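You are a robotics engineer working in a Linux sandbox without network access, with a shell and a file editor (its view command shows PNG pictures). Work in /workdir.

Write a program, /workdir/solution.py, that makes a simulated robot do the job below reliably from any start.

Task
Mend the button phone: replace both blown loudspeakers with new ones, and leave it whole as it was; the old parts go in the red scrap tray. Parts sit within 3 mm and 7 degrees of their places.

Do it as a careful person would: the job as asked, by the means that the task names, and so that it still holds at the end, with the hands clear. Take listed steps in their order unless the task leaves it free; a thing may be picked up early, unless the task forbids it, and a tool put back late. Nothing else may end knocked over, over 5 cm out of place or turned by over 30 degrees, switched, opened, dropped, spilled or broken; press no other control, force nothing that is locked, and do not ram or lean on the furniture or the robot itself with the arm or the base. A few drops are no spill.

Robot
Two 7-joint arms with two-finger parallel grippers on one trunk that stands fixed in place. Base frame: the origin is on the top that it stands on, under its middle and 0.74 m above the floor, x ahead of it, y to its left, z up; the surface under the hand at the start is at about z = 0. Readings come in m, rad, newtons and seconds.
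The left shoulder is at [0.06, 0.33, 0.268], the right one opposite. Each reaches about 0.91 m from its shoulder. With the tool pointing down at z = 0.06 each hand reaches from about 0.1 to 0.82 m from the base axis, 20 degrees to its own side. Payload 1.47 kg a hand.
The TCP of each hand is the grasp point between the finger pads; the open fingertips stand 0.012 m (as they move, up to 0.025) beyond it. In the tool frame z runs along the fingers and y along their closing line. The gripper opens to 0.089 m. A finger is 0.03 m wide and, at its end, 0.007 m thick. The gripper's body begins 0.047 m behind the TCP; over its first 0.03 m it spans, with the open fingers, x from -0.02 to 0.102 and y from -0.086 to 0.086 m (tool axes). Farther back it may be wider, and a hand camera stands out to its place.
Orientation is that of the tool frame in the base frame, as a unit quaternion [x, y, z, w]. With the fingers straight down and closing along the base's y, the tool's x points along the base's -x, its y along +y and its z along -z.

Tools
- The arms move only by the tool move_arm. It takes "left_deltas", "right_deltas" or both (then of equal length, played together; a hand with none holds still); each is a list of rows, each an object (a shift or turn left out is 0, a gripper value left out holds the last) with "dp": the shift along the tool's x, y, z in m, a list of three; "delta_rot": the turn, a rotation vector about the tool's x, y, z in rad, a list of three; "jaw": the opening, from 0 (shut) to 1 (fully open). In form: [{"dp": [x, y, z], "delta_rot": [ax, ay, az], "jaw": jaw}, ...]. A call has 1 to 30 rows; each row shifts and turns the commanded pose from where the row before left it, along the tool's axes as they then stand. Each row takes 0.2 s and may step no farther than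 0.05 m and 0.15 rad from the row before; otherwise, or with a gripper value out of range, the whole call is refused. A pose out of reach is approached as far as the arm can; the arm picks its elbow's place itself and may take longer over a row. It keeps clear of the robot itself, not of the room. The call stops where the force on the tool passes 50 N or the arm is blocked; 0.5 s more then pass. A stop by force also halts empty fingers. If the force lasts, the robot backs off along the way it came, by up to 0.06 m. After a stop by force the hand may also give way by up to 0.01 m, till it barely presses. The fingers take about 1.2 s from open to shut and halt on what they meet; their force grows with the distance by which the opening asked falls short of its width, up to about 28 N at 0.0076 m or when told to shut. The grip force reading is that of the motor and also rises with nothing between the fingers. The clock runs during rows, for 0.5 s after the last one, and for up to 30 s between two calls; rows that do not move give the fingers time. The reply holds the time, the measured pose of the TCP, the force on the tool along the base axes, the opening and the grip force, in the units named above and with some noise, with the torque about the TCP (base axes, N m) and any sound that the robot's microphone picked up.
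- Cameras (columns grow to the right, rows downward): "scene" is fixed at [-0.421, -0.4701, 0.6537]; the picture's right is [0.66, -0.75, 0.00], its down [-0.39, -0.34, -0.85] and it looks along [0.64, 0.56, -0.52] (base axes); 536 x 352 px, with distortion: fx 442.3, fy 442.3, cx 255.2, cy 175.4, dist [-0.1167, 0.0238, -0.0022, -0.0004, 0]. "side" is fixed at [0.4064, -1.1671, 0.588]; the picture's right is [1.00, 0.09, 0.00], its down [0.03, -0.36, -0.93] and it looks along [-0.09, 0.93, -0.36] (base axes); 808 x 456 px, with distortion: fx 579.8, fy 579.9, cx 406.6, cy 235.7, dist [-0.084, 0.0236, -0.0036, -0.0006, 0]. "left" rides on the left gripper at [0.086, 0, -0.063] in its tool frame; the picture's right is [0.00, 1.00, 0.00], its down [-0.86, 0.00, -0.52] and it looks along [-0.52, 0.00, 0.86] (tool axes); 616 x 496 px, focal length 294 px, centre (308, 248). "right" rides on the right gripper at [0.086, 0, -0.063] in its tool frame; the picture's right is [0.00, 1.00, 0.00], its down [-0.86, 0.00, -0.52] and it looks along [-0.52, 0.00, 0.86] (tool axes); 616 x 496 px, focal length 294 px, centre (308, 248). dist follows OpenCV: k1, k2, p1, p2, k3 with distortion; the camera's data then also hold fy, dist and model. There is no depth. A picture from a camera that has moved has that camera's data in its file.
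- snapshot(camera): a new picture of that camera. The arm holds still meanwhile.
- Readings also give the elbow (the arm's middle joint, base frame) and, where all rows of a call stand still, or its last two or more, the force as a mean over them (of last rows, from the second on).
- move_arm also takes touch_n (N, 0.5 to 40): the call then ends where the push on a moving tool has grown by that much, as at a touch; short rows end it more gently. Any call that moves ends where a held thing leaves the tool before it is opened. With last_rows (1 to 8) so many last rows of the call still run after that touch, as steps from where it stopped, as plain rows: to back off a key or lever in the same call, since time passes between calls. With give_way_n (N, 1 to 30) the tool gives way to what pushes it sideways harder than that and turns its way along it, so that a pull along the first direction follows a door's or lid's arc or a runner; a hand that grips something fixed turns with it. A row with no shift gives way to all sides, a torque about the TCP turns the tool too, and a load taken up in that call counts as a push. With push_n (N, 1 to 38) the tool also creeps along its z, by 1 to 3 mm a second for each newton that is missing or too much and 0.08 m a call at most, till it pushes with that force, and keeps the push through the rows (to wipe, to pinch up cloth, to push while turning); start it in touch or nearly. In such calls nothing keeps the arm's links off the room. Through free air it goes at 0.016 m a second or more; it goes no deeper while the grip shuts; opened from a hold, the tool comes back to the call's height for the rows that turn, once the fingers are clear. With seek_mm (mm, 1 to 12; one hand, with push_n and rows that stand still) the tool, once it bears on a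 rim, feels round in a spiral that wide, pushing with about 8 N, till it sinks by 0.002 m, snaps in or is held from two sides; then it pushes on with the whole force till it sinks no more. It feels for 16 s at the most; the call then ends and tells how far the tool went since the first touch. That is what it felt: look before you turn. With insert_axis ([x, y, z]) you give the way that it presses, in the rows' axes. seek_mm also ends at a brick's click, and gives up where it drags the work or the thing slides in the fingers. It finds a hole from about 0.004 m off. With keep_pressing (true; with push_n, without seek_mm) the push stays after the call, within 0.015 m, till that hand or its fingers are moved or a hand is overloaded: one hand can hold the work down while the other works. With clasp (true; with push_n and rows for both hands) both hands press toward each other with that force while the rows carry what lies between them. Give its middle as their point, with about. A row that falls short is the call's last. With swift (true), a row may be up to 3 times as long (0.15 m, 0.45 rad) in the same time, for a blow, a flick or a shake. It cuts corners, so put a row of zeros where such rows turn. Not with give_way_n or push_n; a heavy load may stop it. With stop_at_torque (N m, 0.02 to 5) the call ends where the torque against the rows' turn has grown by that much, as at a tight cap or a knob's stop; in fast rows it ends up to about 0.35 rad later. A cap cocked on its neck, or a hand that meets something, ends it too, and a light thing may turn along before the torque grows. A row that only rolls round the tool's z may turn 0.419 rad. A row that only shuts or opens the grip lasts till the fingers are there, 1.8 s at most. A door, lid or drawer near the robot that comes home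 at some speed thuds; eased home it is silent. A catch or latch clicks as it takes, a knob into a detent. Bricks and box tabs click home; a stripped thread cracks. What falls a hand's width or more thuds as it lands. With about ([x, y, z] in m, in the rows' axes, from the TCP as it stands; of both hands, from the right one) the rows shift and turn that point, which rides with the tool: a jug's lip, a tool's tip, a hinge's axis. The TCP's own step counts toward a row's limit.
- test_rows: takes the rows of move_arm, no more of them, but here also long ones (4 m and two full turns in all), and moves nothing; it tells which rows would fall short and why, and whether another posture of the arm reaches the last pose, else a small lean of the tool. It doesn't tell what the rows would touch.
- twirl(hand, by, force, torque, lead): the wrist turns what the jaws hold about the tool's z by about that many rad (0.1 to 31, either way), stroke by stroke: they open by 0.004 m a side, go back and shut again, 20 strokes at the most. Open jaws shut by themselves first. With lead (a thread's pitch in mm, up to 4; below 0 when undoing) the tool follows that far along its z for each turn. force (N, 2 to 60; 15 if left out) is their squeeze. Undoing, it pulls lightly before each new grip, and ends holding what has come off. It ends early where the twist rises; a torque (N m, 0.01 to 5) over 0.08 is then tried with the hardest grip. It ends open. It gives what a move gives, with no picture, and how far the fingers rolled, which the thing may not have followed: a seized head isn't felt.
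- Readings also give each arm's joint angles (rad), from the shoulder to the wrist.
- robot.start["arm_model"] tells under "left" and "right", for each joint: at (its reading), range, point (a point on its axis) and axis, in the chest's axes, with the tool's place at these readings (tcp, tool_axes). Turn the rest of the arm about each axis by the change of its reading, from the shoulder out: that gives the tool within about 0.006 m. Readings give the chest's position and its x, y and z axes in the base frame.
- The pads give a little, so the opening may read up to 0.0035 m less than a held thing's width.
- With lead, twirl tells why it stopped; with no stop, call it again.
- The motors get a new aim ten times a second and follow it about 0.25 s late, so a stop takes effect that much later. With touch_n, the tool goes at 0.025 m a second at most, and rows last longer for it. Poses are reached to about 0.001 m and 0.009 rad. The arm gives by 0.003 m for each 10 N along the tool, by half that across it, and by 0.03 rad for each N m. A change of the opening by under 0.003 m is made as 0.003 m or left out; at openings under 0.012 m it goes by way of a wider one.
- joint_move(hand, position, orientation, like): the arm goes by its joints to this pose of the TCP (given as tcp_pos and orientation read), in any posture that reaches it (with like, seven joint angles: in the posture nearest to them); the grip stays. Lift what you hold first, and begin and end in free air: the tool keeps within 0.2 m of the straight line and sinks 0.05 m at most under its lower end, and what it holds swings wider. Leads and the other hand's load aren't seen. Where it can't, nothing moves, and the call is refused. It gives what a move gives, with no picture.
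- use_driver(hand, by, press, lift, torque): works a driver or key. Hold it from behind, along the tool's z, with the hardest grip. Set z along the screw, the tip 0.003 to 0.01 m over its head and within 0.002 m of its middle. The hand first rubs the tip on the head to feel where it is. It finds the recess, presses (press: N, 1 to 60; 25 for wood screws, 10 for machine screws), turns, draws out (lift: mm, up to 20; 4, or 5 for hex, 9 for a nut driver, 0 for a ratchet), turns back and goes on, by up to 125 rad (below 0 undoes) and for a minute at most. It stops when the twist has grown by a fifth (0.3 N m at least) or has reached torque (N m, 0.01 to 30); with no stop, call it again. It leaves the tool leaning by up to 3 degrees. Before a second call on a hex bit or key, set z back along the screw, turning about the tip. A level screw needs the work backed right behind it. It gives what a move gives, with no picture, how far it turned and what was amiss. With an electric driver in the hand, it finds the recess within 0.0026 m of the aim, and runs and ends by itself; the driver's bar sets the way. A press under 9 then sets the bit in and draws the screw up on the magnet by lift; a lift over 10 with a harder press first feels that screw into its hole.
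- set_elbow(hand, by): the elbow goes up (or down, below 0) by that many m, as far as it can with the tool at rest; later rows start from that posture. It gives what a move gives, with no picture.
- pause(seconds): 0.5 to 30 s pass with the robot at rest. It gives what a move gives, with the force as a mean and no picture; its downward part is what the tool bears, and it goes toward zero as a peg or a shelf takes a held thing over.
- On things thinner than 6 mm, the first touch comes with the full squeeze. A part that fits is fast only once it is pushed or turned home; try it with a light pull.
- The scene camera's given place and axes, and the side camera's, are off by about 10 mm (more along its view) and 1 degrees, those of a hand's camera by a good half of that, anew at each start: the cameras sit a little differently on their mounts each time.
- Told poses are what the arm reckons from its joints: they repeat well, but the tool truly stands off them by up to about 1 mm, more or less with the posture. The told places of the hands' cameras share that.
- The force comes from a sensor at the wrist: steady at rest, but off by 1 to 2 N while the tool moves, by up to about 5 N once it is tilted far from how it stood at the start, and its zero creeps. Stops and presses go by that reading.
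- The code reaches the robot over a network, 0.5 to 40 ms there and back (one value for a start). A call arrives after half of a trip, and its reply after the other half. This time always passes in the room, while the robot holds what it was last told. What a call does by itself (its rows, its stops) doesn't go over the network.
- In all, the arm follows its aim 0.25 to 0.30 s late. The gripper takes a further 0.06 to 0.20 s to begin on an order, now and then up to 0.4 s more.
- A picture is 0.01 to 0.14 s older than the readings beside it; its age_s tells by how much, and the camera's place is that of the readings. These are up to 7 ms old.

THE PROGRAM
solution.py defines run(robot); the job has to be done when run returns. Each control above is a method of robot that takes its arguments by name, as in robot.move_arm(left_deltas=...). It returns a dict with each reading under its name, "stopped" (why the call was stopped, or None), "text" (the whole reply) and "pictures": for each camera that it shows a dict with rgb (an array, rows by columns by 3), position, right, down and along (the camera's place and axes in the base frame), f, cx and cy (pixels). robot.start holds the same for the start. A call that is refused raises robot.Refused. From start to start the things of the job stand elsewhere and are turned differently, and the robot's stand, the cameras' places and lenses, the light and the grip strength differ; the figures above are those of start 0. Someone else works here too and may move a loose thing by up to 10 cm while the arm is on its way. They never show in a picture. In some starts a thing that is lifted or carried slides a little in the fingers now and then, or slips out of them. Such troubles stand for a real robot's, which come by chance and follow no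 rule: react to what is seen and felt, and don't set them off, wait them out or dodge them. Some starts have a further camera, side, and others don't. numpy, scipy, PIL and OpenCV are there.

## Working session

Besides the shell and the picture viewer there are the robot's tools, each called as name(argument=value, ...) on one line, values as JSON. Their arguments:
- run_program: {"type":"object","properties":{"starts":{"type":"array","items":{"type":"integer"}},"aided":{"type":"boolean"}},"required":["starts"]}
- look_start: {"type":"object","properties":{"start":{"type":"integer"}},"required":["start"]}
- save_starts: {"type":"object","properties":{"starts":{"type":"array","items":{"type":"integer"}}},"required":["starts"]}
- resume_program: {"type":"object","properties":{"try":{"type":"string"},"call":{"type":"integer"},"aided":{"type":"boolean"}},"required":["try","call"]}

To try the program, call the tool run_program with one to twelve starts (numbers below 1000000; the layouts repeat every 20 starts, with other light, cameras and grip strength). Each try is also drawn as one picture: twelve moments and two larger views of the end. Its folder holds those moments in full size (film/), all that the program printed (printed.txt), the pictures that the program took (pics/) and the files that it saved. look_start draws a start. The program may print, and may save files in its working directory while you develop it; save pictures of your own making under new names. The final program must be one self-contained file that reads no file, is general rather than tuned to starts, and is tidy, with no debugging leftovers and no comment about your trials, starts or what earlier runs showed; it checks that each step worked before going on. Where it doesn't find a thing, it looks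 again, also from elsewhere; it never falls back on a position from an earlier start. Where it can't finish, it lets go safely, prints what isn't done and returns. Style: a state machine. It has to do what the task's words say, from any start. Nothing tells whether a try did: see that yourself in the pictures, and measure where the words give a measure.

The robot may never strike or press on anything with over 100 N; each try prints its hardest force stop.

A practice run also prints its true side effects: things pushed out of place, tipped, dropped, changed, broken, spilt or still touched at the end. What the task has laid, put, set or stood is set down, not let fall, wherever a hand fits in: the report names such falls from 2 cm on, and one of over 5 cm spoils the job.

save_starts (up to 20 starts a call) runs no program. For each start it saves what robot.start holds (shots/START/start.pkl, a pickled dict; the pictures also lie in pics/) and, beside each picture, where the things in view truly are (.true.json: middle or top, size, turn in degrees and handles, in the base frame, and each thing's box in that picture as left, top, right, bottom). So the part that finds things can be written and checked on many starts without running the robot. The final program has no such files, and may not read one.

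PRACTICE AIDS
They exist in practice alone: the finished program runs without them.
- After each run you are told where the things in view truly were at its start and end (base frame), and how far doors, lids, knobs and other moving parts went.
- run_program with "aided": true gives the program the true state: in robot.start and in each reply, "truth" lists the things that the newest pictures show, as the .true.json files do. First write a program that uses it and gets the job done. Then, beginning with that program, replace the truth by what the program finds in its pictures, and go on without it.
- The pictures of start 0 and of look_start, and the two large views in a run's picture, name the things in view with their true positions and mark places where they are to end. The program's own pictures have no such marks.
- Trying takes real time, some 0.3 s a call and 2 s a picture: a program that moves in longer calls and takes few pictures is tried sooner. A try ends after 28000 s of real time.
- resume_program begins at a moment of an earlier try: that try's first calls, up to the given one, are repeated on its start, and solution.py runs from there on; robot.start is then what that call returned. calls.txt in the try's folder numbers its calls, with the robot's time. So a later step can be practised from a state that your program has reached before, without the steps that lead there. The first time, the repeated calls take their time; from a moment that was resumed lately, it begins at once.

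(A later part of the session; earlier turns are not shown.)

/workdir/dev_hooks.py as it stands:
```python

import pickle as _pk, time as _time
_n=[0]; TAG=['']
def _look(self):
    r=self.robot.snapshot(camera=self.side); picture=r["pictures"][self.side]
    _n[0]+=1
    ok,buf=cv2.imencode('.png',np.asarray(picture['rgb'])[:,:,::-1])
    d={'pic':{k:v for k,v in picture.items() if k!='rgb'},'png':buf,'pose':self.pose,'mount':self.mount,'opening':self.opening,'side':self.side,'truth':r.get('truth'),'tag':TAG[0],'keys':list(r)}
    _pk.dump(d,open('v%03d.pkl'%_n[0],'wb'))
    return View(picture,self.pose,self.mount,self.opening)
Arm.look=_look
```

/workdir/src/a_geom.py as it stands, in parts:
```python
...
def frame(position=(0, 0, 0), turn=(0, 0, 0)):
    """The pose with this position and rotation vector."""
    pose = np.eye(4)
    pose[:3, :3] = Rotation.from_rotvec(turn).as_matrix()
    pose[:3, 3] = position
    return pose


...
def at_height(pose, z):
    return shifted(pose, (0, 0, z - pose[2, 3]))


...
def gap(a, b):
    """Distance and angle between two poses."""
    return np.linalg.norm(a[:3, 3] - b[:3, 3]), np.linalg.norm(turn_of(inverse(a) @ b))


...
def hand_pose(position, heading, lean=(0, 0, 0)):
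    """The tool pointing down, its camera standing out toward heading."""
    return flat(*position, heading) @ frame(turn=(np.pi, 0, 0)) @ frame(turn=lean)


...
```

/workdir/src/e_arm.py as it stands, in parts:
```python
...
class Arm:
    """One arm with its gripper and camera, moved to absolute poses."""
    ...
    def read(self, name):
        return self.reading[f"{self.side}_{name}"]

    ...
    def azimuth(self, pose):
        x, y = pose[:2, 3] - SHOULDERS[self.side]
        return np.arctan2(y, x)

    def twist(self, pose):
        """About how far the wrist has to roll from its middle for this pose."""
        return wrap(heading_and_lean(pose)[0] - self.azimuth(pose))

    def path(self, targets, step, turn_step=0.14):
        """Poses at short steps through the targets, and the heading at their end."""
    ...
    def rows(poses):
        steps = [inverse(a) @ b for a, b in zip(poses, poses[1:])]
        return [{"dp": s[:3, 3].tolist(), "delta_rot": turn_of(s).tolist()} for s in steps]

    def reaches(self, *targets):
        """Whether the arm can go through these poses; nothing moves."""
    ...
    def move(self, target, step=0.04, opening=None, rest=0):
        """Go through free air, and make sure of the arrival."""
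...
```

```bash
cd /workdir; for d in $(ls -d runs/* | tail -4); do echo $d; cut -c1-250 $d/printed.txt; done
```

```text
runs/010_start0
left [-0.501, -0.733, 0.335, 2.328, 0.222, 1.524, 1.742]
right [-1.639, -0.892, 0.578, 2.309, 0.438, 1.628, 1.477]
-53.0 [0.646, -0.532, -0.002, 2.894, 0.003, 0.78, -0.93] 32.5
29.0 [0.396, -0.564, 0.309, 2.868, 0.22, 0.827, 0.34] 35.5
-132.0 [0.908, -0.536, -0.272, 2.855, -0.192, 0.813, -2.168] 40.5
-60.0 [0.572, -0.77, -0.613, 3.108, 0.307, 0.67, -1.716] 44.3
[ 0.077 -0.058  0.005] []
[0.397 0.078 0.005] [-180, -135, -90, -45, 0, 45, 90, 135]
runs/010_start1
left [-0.672, -0.78, 0.436, 2.321, 0.302, 1.552, 1.642]
right [-1.628, -0.883, 0.576, 2.304, 0.431, 1.625, 1.484]
-53.0 [0.51, -0.543, 0.154, 2.894, 0.113, 0.789, -1.011] 26.1
29.0 [0.265, -0.583, 0.445, 2.859, 0.323, 0.852, 0.258] 29.2
-132.0 [0.766, -0.517, -0.117, 2.854, -0.079, 0.806, -2.246] 34.2
-60.0 [0.475, -0.724, -0.459, 3.1, 0.478, 0.7, -1.827] 38.1
[0.368 0.085 0.005] [-180, -135, -90, -45, 0, 45, 90, 135]
[ 0.327 -0.031  0.013] [-180, -135, -90, -45, 0, 45, 90, 135]
runs/010_start18
left [2.018, 0.983, -2.498, 2.295, 0.536, 1.709, 1.349]
right [-1.73, -0.93, 0.62, 2.297, 0.487, 1.663, 1.412]
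-46.0 [2.845, 1.395, -2.044, 2.899, 1.07, 1.51, -1.653] 27.0
37.0 [2.742, 1.628, -2.026, 2.866, 1.154, 1.744, -0.314] 30.0
-125.0 [2.998, 1.131, -2.161, 2.894, 0.902, 1.279, -2.896] 35.0
the left hand did not arrive (out of reach) t: 38.3
left_tcp_pos: [0.226, 0.1955, 0.1081]
left_orientation: [-0.584, 0.776, -0.144, -0.191]
left_contact_force: [0.1, -0.3, -0.1]
left_wrist_torque: [0.03, 0.03, -0.04]
left_grip_width: 0.0887
left_grip_force: 0.0
left_joint angles: [2.653, 1.077, -2.379, 3.047, 1.096, 1.477, -2.363]
left_elbow: [-0.1353, 0.1849, 0.4409]
left hand out of reach, approached as far as the arm can: row 13 (row 13: the arm would meet the robot's body; short by 0.003 m and 0.105 rad)
right_tcp_pos: [0.2765, -0.5107, 0.3298]
right_orientation: [-0.223, 0.975, 0.001, 0.0]
right_contact_force: [0.2, 0.0, 0.3]
right_wrist_torque: [0.0, 0.04, 0.01]
right_grip_width: 0.0887
right_grip_force: 0.1
right_joint angles: [-1.744, -0.939, 0.625, 2.297, 0.494, 1.67, 1.403]
right_elbow: [0.127, -0.127, 0.4761]
left joints allow a turn about the tool's z of: [0.349, -4.712]
chest position: [-0.0001, -0.0, 0.2681]
chest axes: [[1.0, 0.0, 0.0], [0.0, 1.0, 0.0], [0.0, 0.0, 1.0]]
-53.0 [2.653, 1.077, -2.379, 3.047, 1.096, 1.477, -2.363] 38.3
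Traceback (most recent call last):
  File "solution.py", line 287, in run
    a.move(hand_pose((*c[:2],0.13),h0))
    ~~~~~~^^^^^^^^^^^^^^^^^^^^^^^^^^^^^
  File "solution.py", line 214, in move
    stopped = self.follow(target, step, opening, rest)
  File "solution.py", line 196, in follow
    stopped, rows = self.send(rows[:30], **options), rows[30:]
                    ~~~~~~~~~^^^^^^^^^^^^^^^^^^^^^^
  File "solution.py", line 185, in send
    self.reading = self.robot.move_arm(**{f"{self.side}_deltas": rows}, **options)
                   ~~~~~~~~~~~~~~~~~~~^^^^^^^^^^^^^^^^^^^^^^^^^^^^^^^^^^^^^^^^^^^^
Refused: row 1 steps farther than a row can; nothing moved
runs/010_start3
left [-1.126, -0.988, 0.654, 2.285, 0.532, 1.71, 1.356]
right [-0.698, -0.792, 0.449, 2.325, 0.319, 1.553, 1.625]
84.0 [0.805, -0.539, 0.094, 2.896, 0.072, 0.785, -1.52] 28.0
163.0 [1.082, -0.552, -0.183, 2.873, -0.133, 0.817, -2.737] 31.0
2.0 [0.548, -0.613, 0.407, 2.883, 0.309, 0.855, -0.274] 36.0
92.0 [1.002, -0.377, -0.672, 2.791, 0.401, 0.935, -2.244] 39.9
[ 0.119 -0.209  0.005] []
[ 0.332 -0.394  0.005] [-180, -135, -90, -45, 0, 45, 90, 135]
```

```bash
cd /workdir; cat > e10.py <<'E'
CAMERA_MOUNT=frame((0.086,0,-0.063),(0,-0.5439,0))@frame(turn=(0,0,np.pi/2))
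class View:
    def __init__(s,*a): pass
def jm(a,T):
    sg=1 if a.side=='left' else -1
    like=[-sg*a.azimuth(T),-0.3,0,2.1,0,1.3,sg*a.twist(T)]
    try:
        a.reading=a.robot.joint_move(hand=a.side,position=T[:3,3].tolist(),orientation=Rotation.from_matrix(T[:3,:3]).as_quat().tolist(),like=like)
        a.aim=T;a.heading=a.azimuth(T)+a.twist(T)
        print('jm',a.side,a.reading['t'],a.read('joint angles'),a.read('elbow'),np.round(gap(a.pose,T),4),a.reading['stopped'])
    except a.robot.Refused as e: print('refused',e)
def run(robot):
    A={s:Arm(robot,s) for s in('left','right')}
    for s,a in A.items():
        a.move(at_height(a.aim,0.37),opening=0.04)
    l,r=A['left'],A['right']
    jm(l,hand_pose((0.38,0.55,0.37),0.6))
    jm(r,hand_pose((0.38,-0.55,0.37),-0.6))
    for a,sg in((l,1),(r,-1)):
        jm(a,hand_pose((0.33,sg*0.05,0.33),-sg*0.8))
        a.move(hand_pose((0.3,sg*0.0,0.14),-sg*0.9)); print(a.read('joint angles'))
        if a is l: pts=[(x,y) for y in np.arange(0.24,-0.29,-0.04) for x in np.arange(0.02,0.23,0.04)]
        else: pts=[(0.077,-0.058),(0.047,0.096),(0.102,0.138),(0.177,0.205),(0.117,-0.017),(0.131,0.066),(0.13,-0.007),(0.138,-0.026),(0.153,0.15),(0.175,0.16)]
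        for k,p in enumerate(pts):
            s=''
            for h in range(-180,180,45):
                T=hand_pose((*p,0.028),np.radians(h))
                s+=str((h+180)//45) if a.reaches(hand_pose((0.3,p[1]/2,0.14),np.radians(h)),at_height(T,0.1),T) else '.'
            if a is l: print(('\ny=%5.2f '%p[1] if k%6==0 else '')+s,end=' ')
            else: print(p,s)
        print()
        a.move(at_height(a.aim,0.37)); jm(a,hand_pose((0.38,sg*0.55,0.37),0.6*sg))
E
cat src/a_geom.py <(sed -n 1,1p e9.py) src/e_arm.py e10.py > solution.py
```

```text
(no output)
```

run_program(starts=[18], aided=true)

```text
start 18: the program ran to its end; ended at 57 s after 764 calls; force stops 0; side effects: none; picture: runs/011_start18/film.png
truly, at the start (base frame, m): new loudspeaker middle [0.212, -0.064, 0.013], turned -59.0 degrees; new loudspeaker middle [0.047, 0.096, 0.005], turned 79.0 degrees; button phone body middle [0.225, 0.16, 0.024], turned -90.0 degrees; green back cover middle [0.225, 0.16, 0.038], turned -90.0 degrees; red scrap tray top [0.225, -0.225, 0.004], turned -90.0 degrees; button phone leaflet middle [0.547, 0.143, 0.133], turned -104.0 degrees; spares board middle [0.247, -0.045, 0.004], turned -78.0 degrees; red scrap tray middle [0.225, -0.225, 0.013], turned -90.0 degrees
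truly, at the end (base frame, m): new loudspeaker middle [0.212, -0.064, 0.013], turned -59.0 degrees; new loudspeaker middle [0.047, 0.096, 0.005], turned 79.0 degrees; button phone body middle [0.225, 0.16, 0.024], turned -90.0 degrees; green back cover middle [0.225, 0.16, 0.038], turned -90.0 degrees; red scrap tray top [0.225, -0.225, 0.004], turned -90.0 degrees; mug middle [0.64, -0.46, 0.048], turned 50.0 degrees
jm left 5.8 [-0.599, -0.297, -0.003, 1.937, 0.0, 1.499, -0.005] [0.031, 0.3099, 0.5641] [0.0003 0.0056] None
jm right 9.4 [-0.597, -0.295, -0.003, 1.937, -0.002, 1.499, 0.0] [0.031, -0.3099, 0.5641] [0.0004 0.0011] None
jm left 11.8 [0.777, -0.307, 0.024, 2.063, 0.007, 1.382, -0.002] [0.031, 0.356, 0.563] [0.0006 0.0042] None
[0.817, -0.08, 0.122, 2.402, 0.017, 0.822, 0.028]

y= 0.24 ........ ........ ........ ........ ........ 01234... 
y= 0.20 ........ ........ ........ ........ ........ 01234567 
y= 0.16 ........ ........ ........ 012....7 01234567 01234567 
y= 0.12 01.34567 01234567 01234567 01234567 01234567 01234567 
y= 0.08 .....56. 0.2.456. 0.234567 01234567 01234567 01234567 
y= 0.04 ........ ........ ..234567 01234567 01234567 01234567 
y=-0.00 ........ ........ .1.345.7 01234567 01234567 01234567 
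y=-0.04 ........ ........ 0123456. 01234567 01234567 01234567 
y=-0.08 ..23.... 0.234... 0123456. 01234567 01234567 01234567 
y=-0.12 012345.7 01234567 01234567 01234567 01234567 01234567 
y=-0.16 01.34567 ........ .1...... 01234567 01234567 01234567 
y=-0.20 ........ ........ ........ ........ 012.4567 01234567 
y=-0.24 ........ ........ ........ ........ ........ 01234567 
y=-0.28 ........ ........ ........ ........ ........ .1234567 
jm left 45.5 [-0.59, -0.295, -0.005, 1.937, -0.005, 1.499, 0.005] [0.0309, 0.3111, 0.5638] [0.0014 0.003 ] None
jm right 47.7 [0.777, -0.305, 0.021, 2.059, 0.009, 1.388, -0.002] [0.032, -0.3563, 0.563] [0.0006 0.0033] None
[0.819, -0.079, 0.126, 2.403, 0.01, 0.815, 0.038]
(0.077, -0.058) 0.234.6.
(0.047, 0.096) 0.234567
(0.102, 0.138) 01234567
(0.177, 0.205) ........
(0.117, -0.017) .1234567
(0.131, 0.066) 01234567
(0.13, -0.007) 01234567
(0.138, -0.026) 01234567
(0.153, 0.15) 01234567
(0.175, 0.16) 01234567

jm right 57.4 [-0.599, -0.293, -0.002, 1.936, 0.0, 1.501, 0.0] [0.031, -0.311, 0.564] [0.0007 0.0011] None
```

```bash
cd /workdir; d=$(ls -d runs/* | tail -1); head -8 $d/printed.txt
```

```text
jm left 5.8 [-0.599, -0.297, -0.003, 1.937, 0.0, 1.499, -0.005] [0.031, 0.3099, 0.5641] [0.0003 0.0056] None
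jm right 9.4 [-0.597, -0.295, -0.003, 1.937, -0.002, 1.499, 0.0] [0.031, -0.3099, 0.5641] [0.0004 0.0011] None
jm left 11.8 [0.777, -0.307, 0.024, 2.063, 0.007, 1.382, -0.002] [0.031, 0.356, 0.563] [0.0006 0.0042] None
[0.817, -0.08, 0.122, 2.402, 0.017, 0.822, 0.028]

y= 0.24 ........ ........ ........ ........ ........ 01234... 
y= 0.20 ........ ........ ........ ........ ........ 01234567 
y= 0.16 ........ ........ ........ 012....7 01234567 01234567 
```

```bash
cd /workdir
cat > e11.py <<'E'
import time
def tst(a,*T):
    t=time.time()
    r=a.robot.test_rows(**{a.side+'_deltas':a.rows(a.path(T,0.15,0.6)[0])})['text']
    return ('OK' if 'short' not in r else r[r.find(':',35)+2:][:90].replace('the arm would meet','meet').replace('no clear posture reaches the last pose from here','noalt'))+' %.1fs'%(time.time()-t)
def run(robot):
    A={s:Arm(robot,s) for s in('left','right')}
    for s,a in A.items():
        a.move(at_height(a.aim,0.37),opening=0.04)
    l,r=A['left'],A['right']
    jm(l,hand_pose((0.38,0.55,0.37),0.6))
    jm(r,hand_pose((0.33,-0.05,0.33),0.8))
    r.move(hand_pose((0.24,0.1,0.14),1.57))
    for az in (-5,20,50,75,100):
        az=np.radians(az); jm(l,hand_pose((0.06+0.38*np.cos(az),0.33+0.38*np.sin(az),0.37),az))
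        for p in((0.175,0.209,0.057),(0.15,0.22,0.028)):
          for h in (90,0):
            T=hand_pose(p,np.radians(h)); print(round(np.degrees(az)),p,h,tst(r,at_height(T,0.12),T))
    jm(l,hand_pose((0.38,0.55,0.37),0.6))
    r.move(hand_pose((0.26,-0.1,0.14),0.8))
    for p in((0.175,-0.225,0.03),(0.2,-0.195,0.03)):
      for pitch in (0,-0.2,-0.35):
        T=hand_pose(p,0.8,(0,pitch,0)); print('tray',p,pitch,np.round(T[:3,2],2),tst(r,at_height(T,0.12),T))
    r.move(at_height(r.aim,0.37)); jm(r,hand_pose((0.38,-0.55,0.37),-0.6))
    jm(l,hand_pose((0.33,0.05,0.33),-0.8)); l.move(hand_pose((0.24,0.12,0.14),-0.8))
    for z in (0.028,0.057,0.1,0.15):
      for pitch in (0,-0.1,-0.2,-0.35):
        T=hand_pose((0.175,0.209,z),-0.8,(0,pitch,0)); print('left',z,pitch,tst(l,at_height(T,0.15),T))
E
cat src/a_geom.py <(sed -n 1,1p e9.py) src/e_arm.py <(sed -n '1,/^def run/p' e10.py | head -n -1) e11.py > solution.py
```

```text
(no output)
```

run_program(starts=[16], aided=true)

```text
start 16: the program ran to its end; ended at 35 s after 58 calls; force stops 0; side effects: none; picture: runs/012_start16/film.png
truly, at the start (base frame, m): new loudspeaker middle [0.333, 0.015, 0.01], turned -157.0 degrees; new loudspeaker middle [0.353, -0.153, 0.005], turned 105.0 degrees; button phone body middle [0.175, 0.16, 0.024], turned -90.0 degrees; green back cover middle [0.175, 0.16, 0.038], turned -90.0 degrees; red scrap tray top [0.175, -0.225, 0.004], turned -90.0 degrees; button phone leaflet middle [0.426, 0.297, 0.133], turned -89.0 degrees; spares board middle [0.286, -0.017, 0.004], turned -60.0 degrees; red scrap tray middle [0.175, -0.225, 0.013], turned -90.0 degrees
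truly, at the end (base frame, m): new loudspeaker middle [0.333, 0.015, 0.01], turned -157.0 degrees; new loudspeaker middle [0.353, -0.153, 0.005], turned 105.0 degrees; button phone body middle [0.175, 0.16, 0.024], turned -90.0 degrees; green back cover middle [0.175, 0.16, 0.038], turned -90.0 degrees; red scrap tray top [0.175, -0.225, 0.004], turned -90.0 degrees; spares board middle [0.286, -0.017, 0.004], turned -60.0 degrees; button phone leaflet middle [0.426, 0.297, 0.133], turned -89.0 degrees; red scrap tray middle [0.175, -0.225, 0.013], turned -90.0 degrees; mug middle [0.59, -0.46, 0.048], turned 50.0 degrees
28) 90 meet the other arm; short by 0.04 m and 0.0 rad; no clear posture reaches th 1.2s
50 (0.15, 0.22, 0.028) 0 meet the other arm; short by 0.003 m and 0.035 rad; no clear posture reaches 1.3s
jm left 19.1 [-1.269, -0.321, -0.03, 1.96, -0.01, 1.504, 0.014] [0.046, 0.29, 0.5629] [0.0011 0.0029] None
75 (0.175, 0.209, 0.057) 90 meet the other arm; short by 0.012 m and 0.0 rad; no clear posture reaches t 0.7s
75 (0.175, 0.209, 0.057) 0 meet the other arm; short by 0.013 m and 0.157 rad; no clear posture reaches 1.1s
75 (0.15, 0.22, 0.028) 90 meet the other arm; short by 0.04 m and 0.0 rad; no clear posture reaches th 0.8s
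75 (0.15, 0.22, 0.028) 0 meet the other arm; short by 0.037 m and 0.384 rad; no clear posture reaches 1.1s
jm left 20.5 [-1.682, -0.321, -0.049, 1.96, -0.014, 1.506, 0.017] [0.062, 0.2869, 0.5632] [0.0009 0.0047] None
100 (0.175, 0.209, 0.057) 90 meet the other arm; short by 0.004 m and 0.0 rad; another posture of the arm 0.7s
100 (0.175, 0.209, 0.057) 0 meet the other arm; short by 0.004 m and 0.052 rad; another posture of the a 1.1s
100 (0.15, 0.22, 0.028) 90 meet the other arm; short by 0.026 m and 0.0 rad; another posture of the arm 0.8s
100 (0.15, 0.22, 0.028) 0 meet the other arm; short by 0.026 m and 0.262 rad; another posture of the a 1.1s
jm left 23.3 [-0.604, -0.293, -0.002, 1.934, 0.002, 1.504, -0.005] [0.0309, 0.3101, 0.564] [0.0012 0.0046] None
tray (0.175, -0.225, 0.03) 0 [ 0. -0. -1.] joint 2, 4 at its end (1 is at the shoulder); short by 0.041 m and 0.0 rad; another postur 0.7s
tray (0.175, -0.225, 0.03) -0.2 [-0.14 -0.14 -0.98] OK 0.2s
tray (0.175, -0.225, 0.03) -0.35 [-0.24 -0.25 -0.94] OK 0.2s
tray (0.2, -0.195, 0.03) 0 [ 0. -0. -1.] OK 0.7s
tray (0.2, -0.195, 0.03) -0.2 [-0.14 -0.14 -0.98] OK 0.2s
tray (0.2, -0.195, 0.03) -0.35 [-0.24 -0.25 -0.94] OK 0.2s
jm right 30.0 [-0.588, -0.293, -0.01, 1.936, -0.005, 1.501, -0.002] [0.0311, -0.3109, 0.5639] [0.0005 0.0059] None
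jm left 33.1 [0.771, -0.304, 0.026, 2.059, 0.007, 1.388, -0.009] [0.032, 0.3549, 0.563] [0.0006 0.0042] None
left 0.028 0 joint 2, 4 at its end (1 is at the shoulder); short by 0.028 m and 0.0 rad; another postur 0.7s
left 0.028 -0.1 OK 0.4s
left 0.028 -0.2 OK 0.2s
left 0.028 -0.35 OK 0.1s
left 0.057 0 OK 0.6s
left 0.057 -0.1 OK 0.6s
left 0.057 -0.2 OK 0.1s
left 0.057 -0.35 OK 0.2s
left 0.1 0 OK 0.2s
left 0.1 -0.1 OK 0.1s
left 0.1 -0.2 OK 0.1s
left 0.1 -0.35 OK 0.2s
left 0.15 0 OK 0.1s
left 0.15 -0.1 OK 0.1s
left 0.15 -0.2 OK 0.2s
left 0.15 -0.35 OK 0.2s
```

```bash
cd /workdir; d=$(ls -d runs/* | tail -1); head -32 $d/printed.txt
```

```text
jm left 5.8 [-0.588, -0.295, -0.012, 1.936, -0.002, 1.501, 0.003] [0.0308, 0.3112, 0.5641] [0.0004 0.0036] None
jm right 9.3 [0.756, -0.307, 0.04, 2.065, 0.014, 1.382, -0.005] [0.03, -0.3549, 0.5631] [0.0005 0.0038] None
jm left 13.6 [0.075, -0.325, 0.01, 1.965, 0.002, 1.497, 0.0] [0.0162, 0.3331, 0.5619] [0.0007 0.0046] None
-5 (0.175, 0.209, 0.057) 90 OK 0.2s
-5 (0.175, 0.209, 0.057) 0 OK 0.2s
-5 (0.15, 0.22, 0.028) 90 meet the other arm; short by 0.092 m and 0.0 rad; another posture of the arm 0.9s
-5 (0.15, 0.22, 0.028) 0 OK 1.0s
jm left 15.6 [-0.335, -0.319, -0.01, 1.958, -0.002, 1.504, 0.003] [0.0203, 0.317, 0.563] [0.0011 0.0021] None
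20 (0.175, 0.209, 0.057) 90 meet the other arm; short by 0.005 m and 0.0 rad; another posture of the arm 0.8s
20 (0.175, 0.209, 0.057) 0 meet the other arm; short by 0.006 m and 0.07 rad; another posture of the ar 1.1s
20 (0.15, 0.22, 0.028) 90 meet the other arm; short by 0.034 m and 0.0 rad; no clear posture reaches t 0.9s
20 (0.15, 0.22, 0.028) 0 meet the other arm; short by 0.028 m and 0.279 rad; no clear posture reaches 1.1s
jm left 17.1 [-0.853, -0.323, -0.014, 1.962, -0.007, 1.503, 0.007] [0.0311, 0.2981, 0.563] [0.0004 0.0022] None
50 (0.175, 0.209, 0.057) 90 meet the other arm; short by 0.015 m and 0.0 rad; no clear posture reaches t 1.4s
50 (0.175, 0.209, 0.057) 0 meet the other arm; short by 0.024 m and 0.279 rad; no clear posture reaches 1.3s
50 (0.15, 0.22, 0.028) 90 meet the other arm; short by 0.04 m and 0.0 rad; no clear posture reaches th 1.2s
50 (0.15, 0.22, 0.028) 0 meet the other arm; short by 0.003 m and 0.035 rad; no clear posture reaches 1.3s
jm left 19.1 [-1.269, -0.321, -0.03, 1.96, -0.01, 1.504, 0.014] [0.046, 0.29, 0.5629] [0.0011 0.0029] None
75 (0.175, 0.209, 0.057) 90 meet the other arm; short by 0.012 m and 0.0 rad; no clear posture reaches t 0.7s
75 (0.175, 0.209, 0.057) 0 meet the other arm; short by 0.013 m and 0.157 rad; no clear posture reaches 1.1s
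75 (0.15, 0.22, 0.028) 90 meet the other arm; short by 0.04 m and 0.0 rad; no clear posture reaches th 0.8s
75 (0.15, 0.22, 0.028) 0 meet the other arm; short by 0.037 m and 0.384 rad; no clear posture reaches 1.1s
jm left 20.5 [-1.682, -0.321, -0.049, 1.96, -0.014, 1.506, 0.017] [0.062, 0.2869, 0.5632] [0.0009 0.0047] None
100 (0.175, 0.209, 0.057) 90 meet the other arm; short by 0.004 m and 0.0 rad; another posture of the arm 0.7s
100 (0.175, 0.209, 0.057) 0 meet the other arm; short by 0.004 m and 0.052 rad; another posture of the a 1.1s
100 (0.15, 0.22, 0.028) 90 meet the other arm; short by 0.026 m and 0.0 rad; another posture of the arm 0.8s
100 (0.15, 0.22, 0.028) 0 meet the other arm; short by 0.026 m and 0.262 rad; another posture of the a 1.1s
jm left 23.3 [-0.604, -0.293, -0.002, 1.934, 0.002, 1.504, -0.005] [0.0309, 0.3101, 0.564] [0.0012 0.0046] None
tray (0.175, -0.225, 0.03) 0 [ 0. -0. -1.] joint 2, 4 at its end (1 is at the shoulder); short by 0.041 m and 0.0 rad; another postur 0.7s
tray (0.175, -0.225, 0.03) -0.2 [-0.14 -0.14 -0.98] OK 0.2s
tray (0.175, -0.225, 0.03) -0.35 [-0.24 -0.25 -0.94] OK 0.2s
tray (0.2, -0.195, 0.03) 0 [ 0. -0. -1.] OK 0.7s
```

```bash
cd /workdir; ls; cat src/a_geom.py; cat src/e_arm.py; cat dev_hooks.py; ls runs
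```

```text
crop.py
dev_hooks.py
e1.py
e10.py
e11.py
e2.py
e3.py
e4.py
e5.py
e6.py
e7.py
e8.py
e9.py
lib0.py
mont.py
pics
runs
shots
solution.py
src
start0
tmp
truth.py
"""Mend the button phone: open it, swap both loudspeakers, close it again.

The hand cameras find every thing by fitting a model of its top face.  A state
machine (class Job) takes one part after the other to its next place, and looks
and feels after each step whether that has worked.

Lengths are in m, angles in rad, poses are 4 x 4 matrices in the base frame.
A part's frame lies in the middle of its top face, with z up and x toward the
end that is marked in red.
"""
from dataclasses import dataclass, field

import cv2
import numpy as np
from scipy import ndimage, optimize
from scipy.spatial.transform import Rotation

UP = np.array([0.0, 0.0, 1.0])


class Trouble(Exception):
    """A step did not work as it should."""


# ---------------------------------------------------------------- geometry

def frame(position=(0, 0, 0), turn=(0, 0, 0)):
    """The pose with this position and rotation vector."""
    pose = np.eye(4)
    pose[:3, :3] = Rotation.from_rotvec(turn).as_matrix()
    pose[:3, 3] = position
    return pose


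def flat(x, y, z, yaw):
    """The pose of a thing that lies level."""
    return frame((x, y, z), (0, 0, yaw))


def inverse(pose):
    back = np.eye(4)
    back[:3, :3] = pose[:3, :3].T
    back[:3, 3] = -pose[:3, :3].T @ pose[:3, 3]
    return back


def apply(pose, points):
    return np.asarray(points) @ pose[:3, :3].T + pose[:3, 3]


def shifted(pose, shift):
    """The pose moved along the base axes."""
    return frame(shift) @ pose


def at_height(pose, z):
    return shifted(pose, (0, 0, z - pose[2, 3]))


def turn_of(pose):
    return Rotation.from_matrix(pose[:3, :3]).as_rotvec()


def yaw_of(pose):
    return np.arctan2(pose[1, 0], pose[0, 0])


def tilt_of(pose):
    return np.arccos(np.clip(abs(pose[2, 2]), 0, 1))


def gap(a, b):
    """Distance and angle between two poses."""
    return np.linalg.norm(a[:3, 3] - b[:3, 3]), np.linalg.norm(turn_of(inverse(a) @ b))


def apart(a, b):
    """Level distance between two poses."""
    return np.linalg.norm(a[:2, 3] - b[:2, 3])


def wrap(angle):
    return (angle + np.pi) % (2 * np.pi) - np.pi


def hand_pose(position, heading, lean=(0, 0, 0)):
    """The tool pointing down, its camera standing out toward heading."""
    return flat(*position, heading) @ frame(turn=(np.pi, 0, 0)) @ frame(turn=lean)


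def heading_and_lean(pose):
    """The inverse of hand_pose."""
    axis = np.cross(-UP, pose[:3, 2])
    swing = axis / max(np.linalg.norm(axis), 1e-12) * tilt_of(pose)
    upright = frame(turn=-swing) @ pose
    return yaw_of(upright), upright[:3, :3].T @ swing


# ---------------------------------------------------------------- arms

SHOULDERS = {"left": np.array([0.06, 0.33]), "right": np.array([0.06, -0.33])}
FULL_OPENING = 0.089
WRIST_RANGE = np.radians(150)


def fingertip(opening):
    """How far the fingertips stand beyond the TCP."""
    return np.interp(opening, [0, 0.022, 0.03, 0.04, 0.05, 0.06, 0.075, 0.089],
                     [0.0248, 0.0255, 0.0252, 0.0245, 0.0232, 0.0213, 0.0177, 0.0127])


class Arm:
    """One arm with its gripper and camera, moved to absolute poses."""

    def __init__(self, robot, side):
        self.robot, self.side = robot, side
        self.reading = robot.start
        self.mount = CAMERA_MOUNT.copy()
        self.calibrated = False
        self.aim = self.pose            # estimate of the commanded pose
        self.doubt = 1.0                # its variance, relative to that of one reading
        wrist = self.read("joint angles")[6] * (1 if side == "left" else -1)
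        expected = self.azimuth(self.aim) + wrist
        self.heading = expected + wrap(heading_and_lean(self.aim)[0] - expected)

    def read(self, name):
        return self.reading[f"{self.side}_{name}"]

    @property
    def pose(self):
        return frame(self.read("tcp_pos"), Rotation.from_quat(self.read("orientation")).as_rotvec())

    @property
    def opening(self):
        return self.read("grip_width")

    @property
    def force(self):
        return np.array(self.read("contact_force"))

    def azimuth(self, pose):
        x, y = pose[:2, 3] - SHOULDERS[self.side]
        return np.arctan2(y, x)

    def twist(self, pose):
        """About how far the wrist has to roll from its middle for this pose."""
        return wrap(heading_and_lean(pose)[0] - self.azimuth(pose))

    def path(self, targets, step, turn_step=0.14):
        """Poses at short steps through the targets, and the heading at their end."""
        poses, last, heading = [self.aim], self.aim, self.heading
        for target in targets:
            lean, new_lean = heading_and_lean(last)[1], heading_and_lean(target)[1]
            roll = wrap(heading_and_lean(target)[0] - heading)
            if abs(roll) > 0.3:
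                roll = self.azimuth(target) + self.twist(target) - heading
            shift = target[:3, 3] - last[:3, 3]
            angle = abs(roll) + np.linalg.norm(new_lean - lean)
            count = max(1, int(np.ceil(max(np.linalg.norm(shift) / step, angle / turn_step))))
            for part in np.arange(1, count + 1) / count:
                poses.append(hand_pose(last[:3, 3] + part * shift, heading + part * roll,
                                       lean + part * (new_lean - lean)))
            last, heading = target, heading + roll
        return poses, heading

    @staticmethod
    def rows(poses):
        steps = [inverse(a) @ b for a, b in zip(poses, poses[1:])]
        return [{"dp": s[:3, 3].tolist(), "delta_rot": turn_of(s).tolist()} for s in steps]

    def reaches(self, *targets):
        """Whether the arm can go through these poses; nothing moves."""
        for step, turn_step in ((0.1, 0.4), (0.2, 0.8), (0.4, 1.5)):
            rows = self.rows(self.path(targets, step, turn_step)[0])
            if len(rows) <= 30:
                try:
                    return "fall short" not in self.robot.test_rows(
                        **{f"{self.side}_deltas": rows})["text"]
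                except self.robot.Refused:
                    break
        return False

    def send(self, rows, **options):
        self.reading = self.robot.move_arm(**{f"{self.side}_deltas": rows}, **options)
        return self.reading["stopped"]

    def follow(self, target, step, opening=None, rest=0, **options):
        """Go straight toward the target; returns why the move was cut short, or None."""
        poses, heading = self.path([target], step)
        rows = self.rows(poses + [poses[-1]] * rest)
        if opening is not None:
            rows[0]["jaw"] = opening / FULL_OPENING
        stopped = None
        while rows and not stopped:
            stopped, rows = self.send(rows[:30], **options), rows[30:]
        if stopped:
            way = target[:3, 3] - self.aim[:3, 3]
            done = (self.pose - self.aim)[:3, 3] @ way / max(way @ way, 1e-12)
            if gap(self.aim, target)[1] < 0.05:
                self.aim = shifted(self.aim, np.clip(done, 0, 1) * way)
            else:
                self.aim = self.pose
            self.doubt += 1
            heading = self.heading + np.clip(done, 0, 1) * (heading - self.heading)
        else:
            self.doubt += 0.05 + (gap(self.aim, target)[0] / 0.1) ** 2
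            self.aim = target
        self.heading = heading + wrap(heading_and_lean(self.aim)[0] - heading)
        return stopped

    def move(self, target, step=0.04, opening=None, rest=0):
        """Go through free air, and make sure of the arrival."""
        stopped = self.follow(target, step, opening, rest)
        distance, angle = gap(self.pose, self.aim)
        missed = distance > 0.004 or angle > 0.03
        gain = 1.0 if missed else self.doubt / (self.doubt + 1)
        error = inverse(self.aim) @ self.pose
        self.aim = self.aim @ frame(gain * error[:3, 3], gain * turn_of(error))
        self.doubt = gain
        if stopped or missed:
            raise Trouble(f"the {self.side} hand did not arrive ({stopped or 'out of reach'})")

    def feel(self, target, force=3.0, step=0.002):
        """Go slowly toward the target; returns whether something was met."""
        return bool(self.follow(target, step, touch_n=force))

    def set_opening(self, opening):
        self.send([{"jaw": opening / FULL_OPENING}])

    def heard(self, sound):
        return any(line.startswith("heard") and sound in line
                   for line in self.reading["text"].splitlines())

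    def look(self):
        picture = self.robot.snapshot(camera=self.side)["pictures"][self.side]
        return View(picture, self.pose, self.mount, self.opening)

import pickle as _pk, time as _time
_n=[0]; TAG=['']
def _look(self):
    r=self.robot.snapshot(camera=self.side); picture=r["pictures"][self.side]
    _n[0]+=1
    ok,buf=cv2.imencode('.png',np.asarray(picture['rgb'])[:,:,::-1])
    d={'pic':{k:v for k,v in picture.items() if k!='rgb'},'png':buf,'pose':self.pose,'mount':self.mount,'opening':self.opening,'side':self.side,'truth':r.get('truth'),'tag':TAG[0],'keys':list(r)}
    _pk.dump(d,open('v%03d.pkl'%_n[0],'wb'))
    return View(picture,self.pose,self.mount,self.opening)
Arm.look=_look
002_start0
003_start0
004_start0
005_start0
006_start0
007_start0
008_start0
009_start0
010_start0
010_start1
010_start18
010_start3
011_start18
012_start16
```

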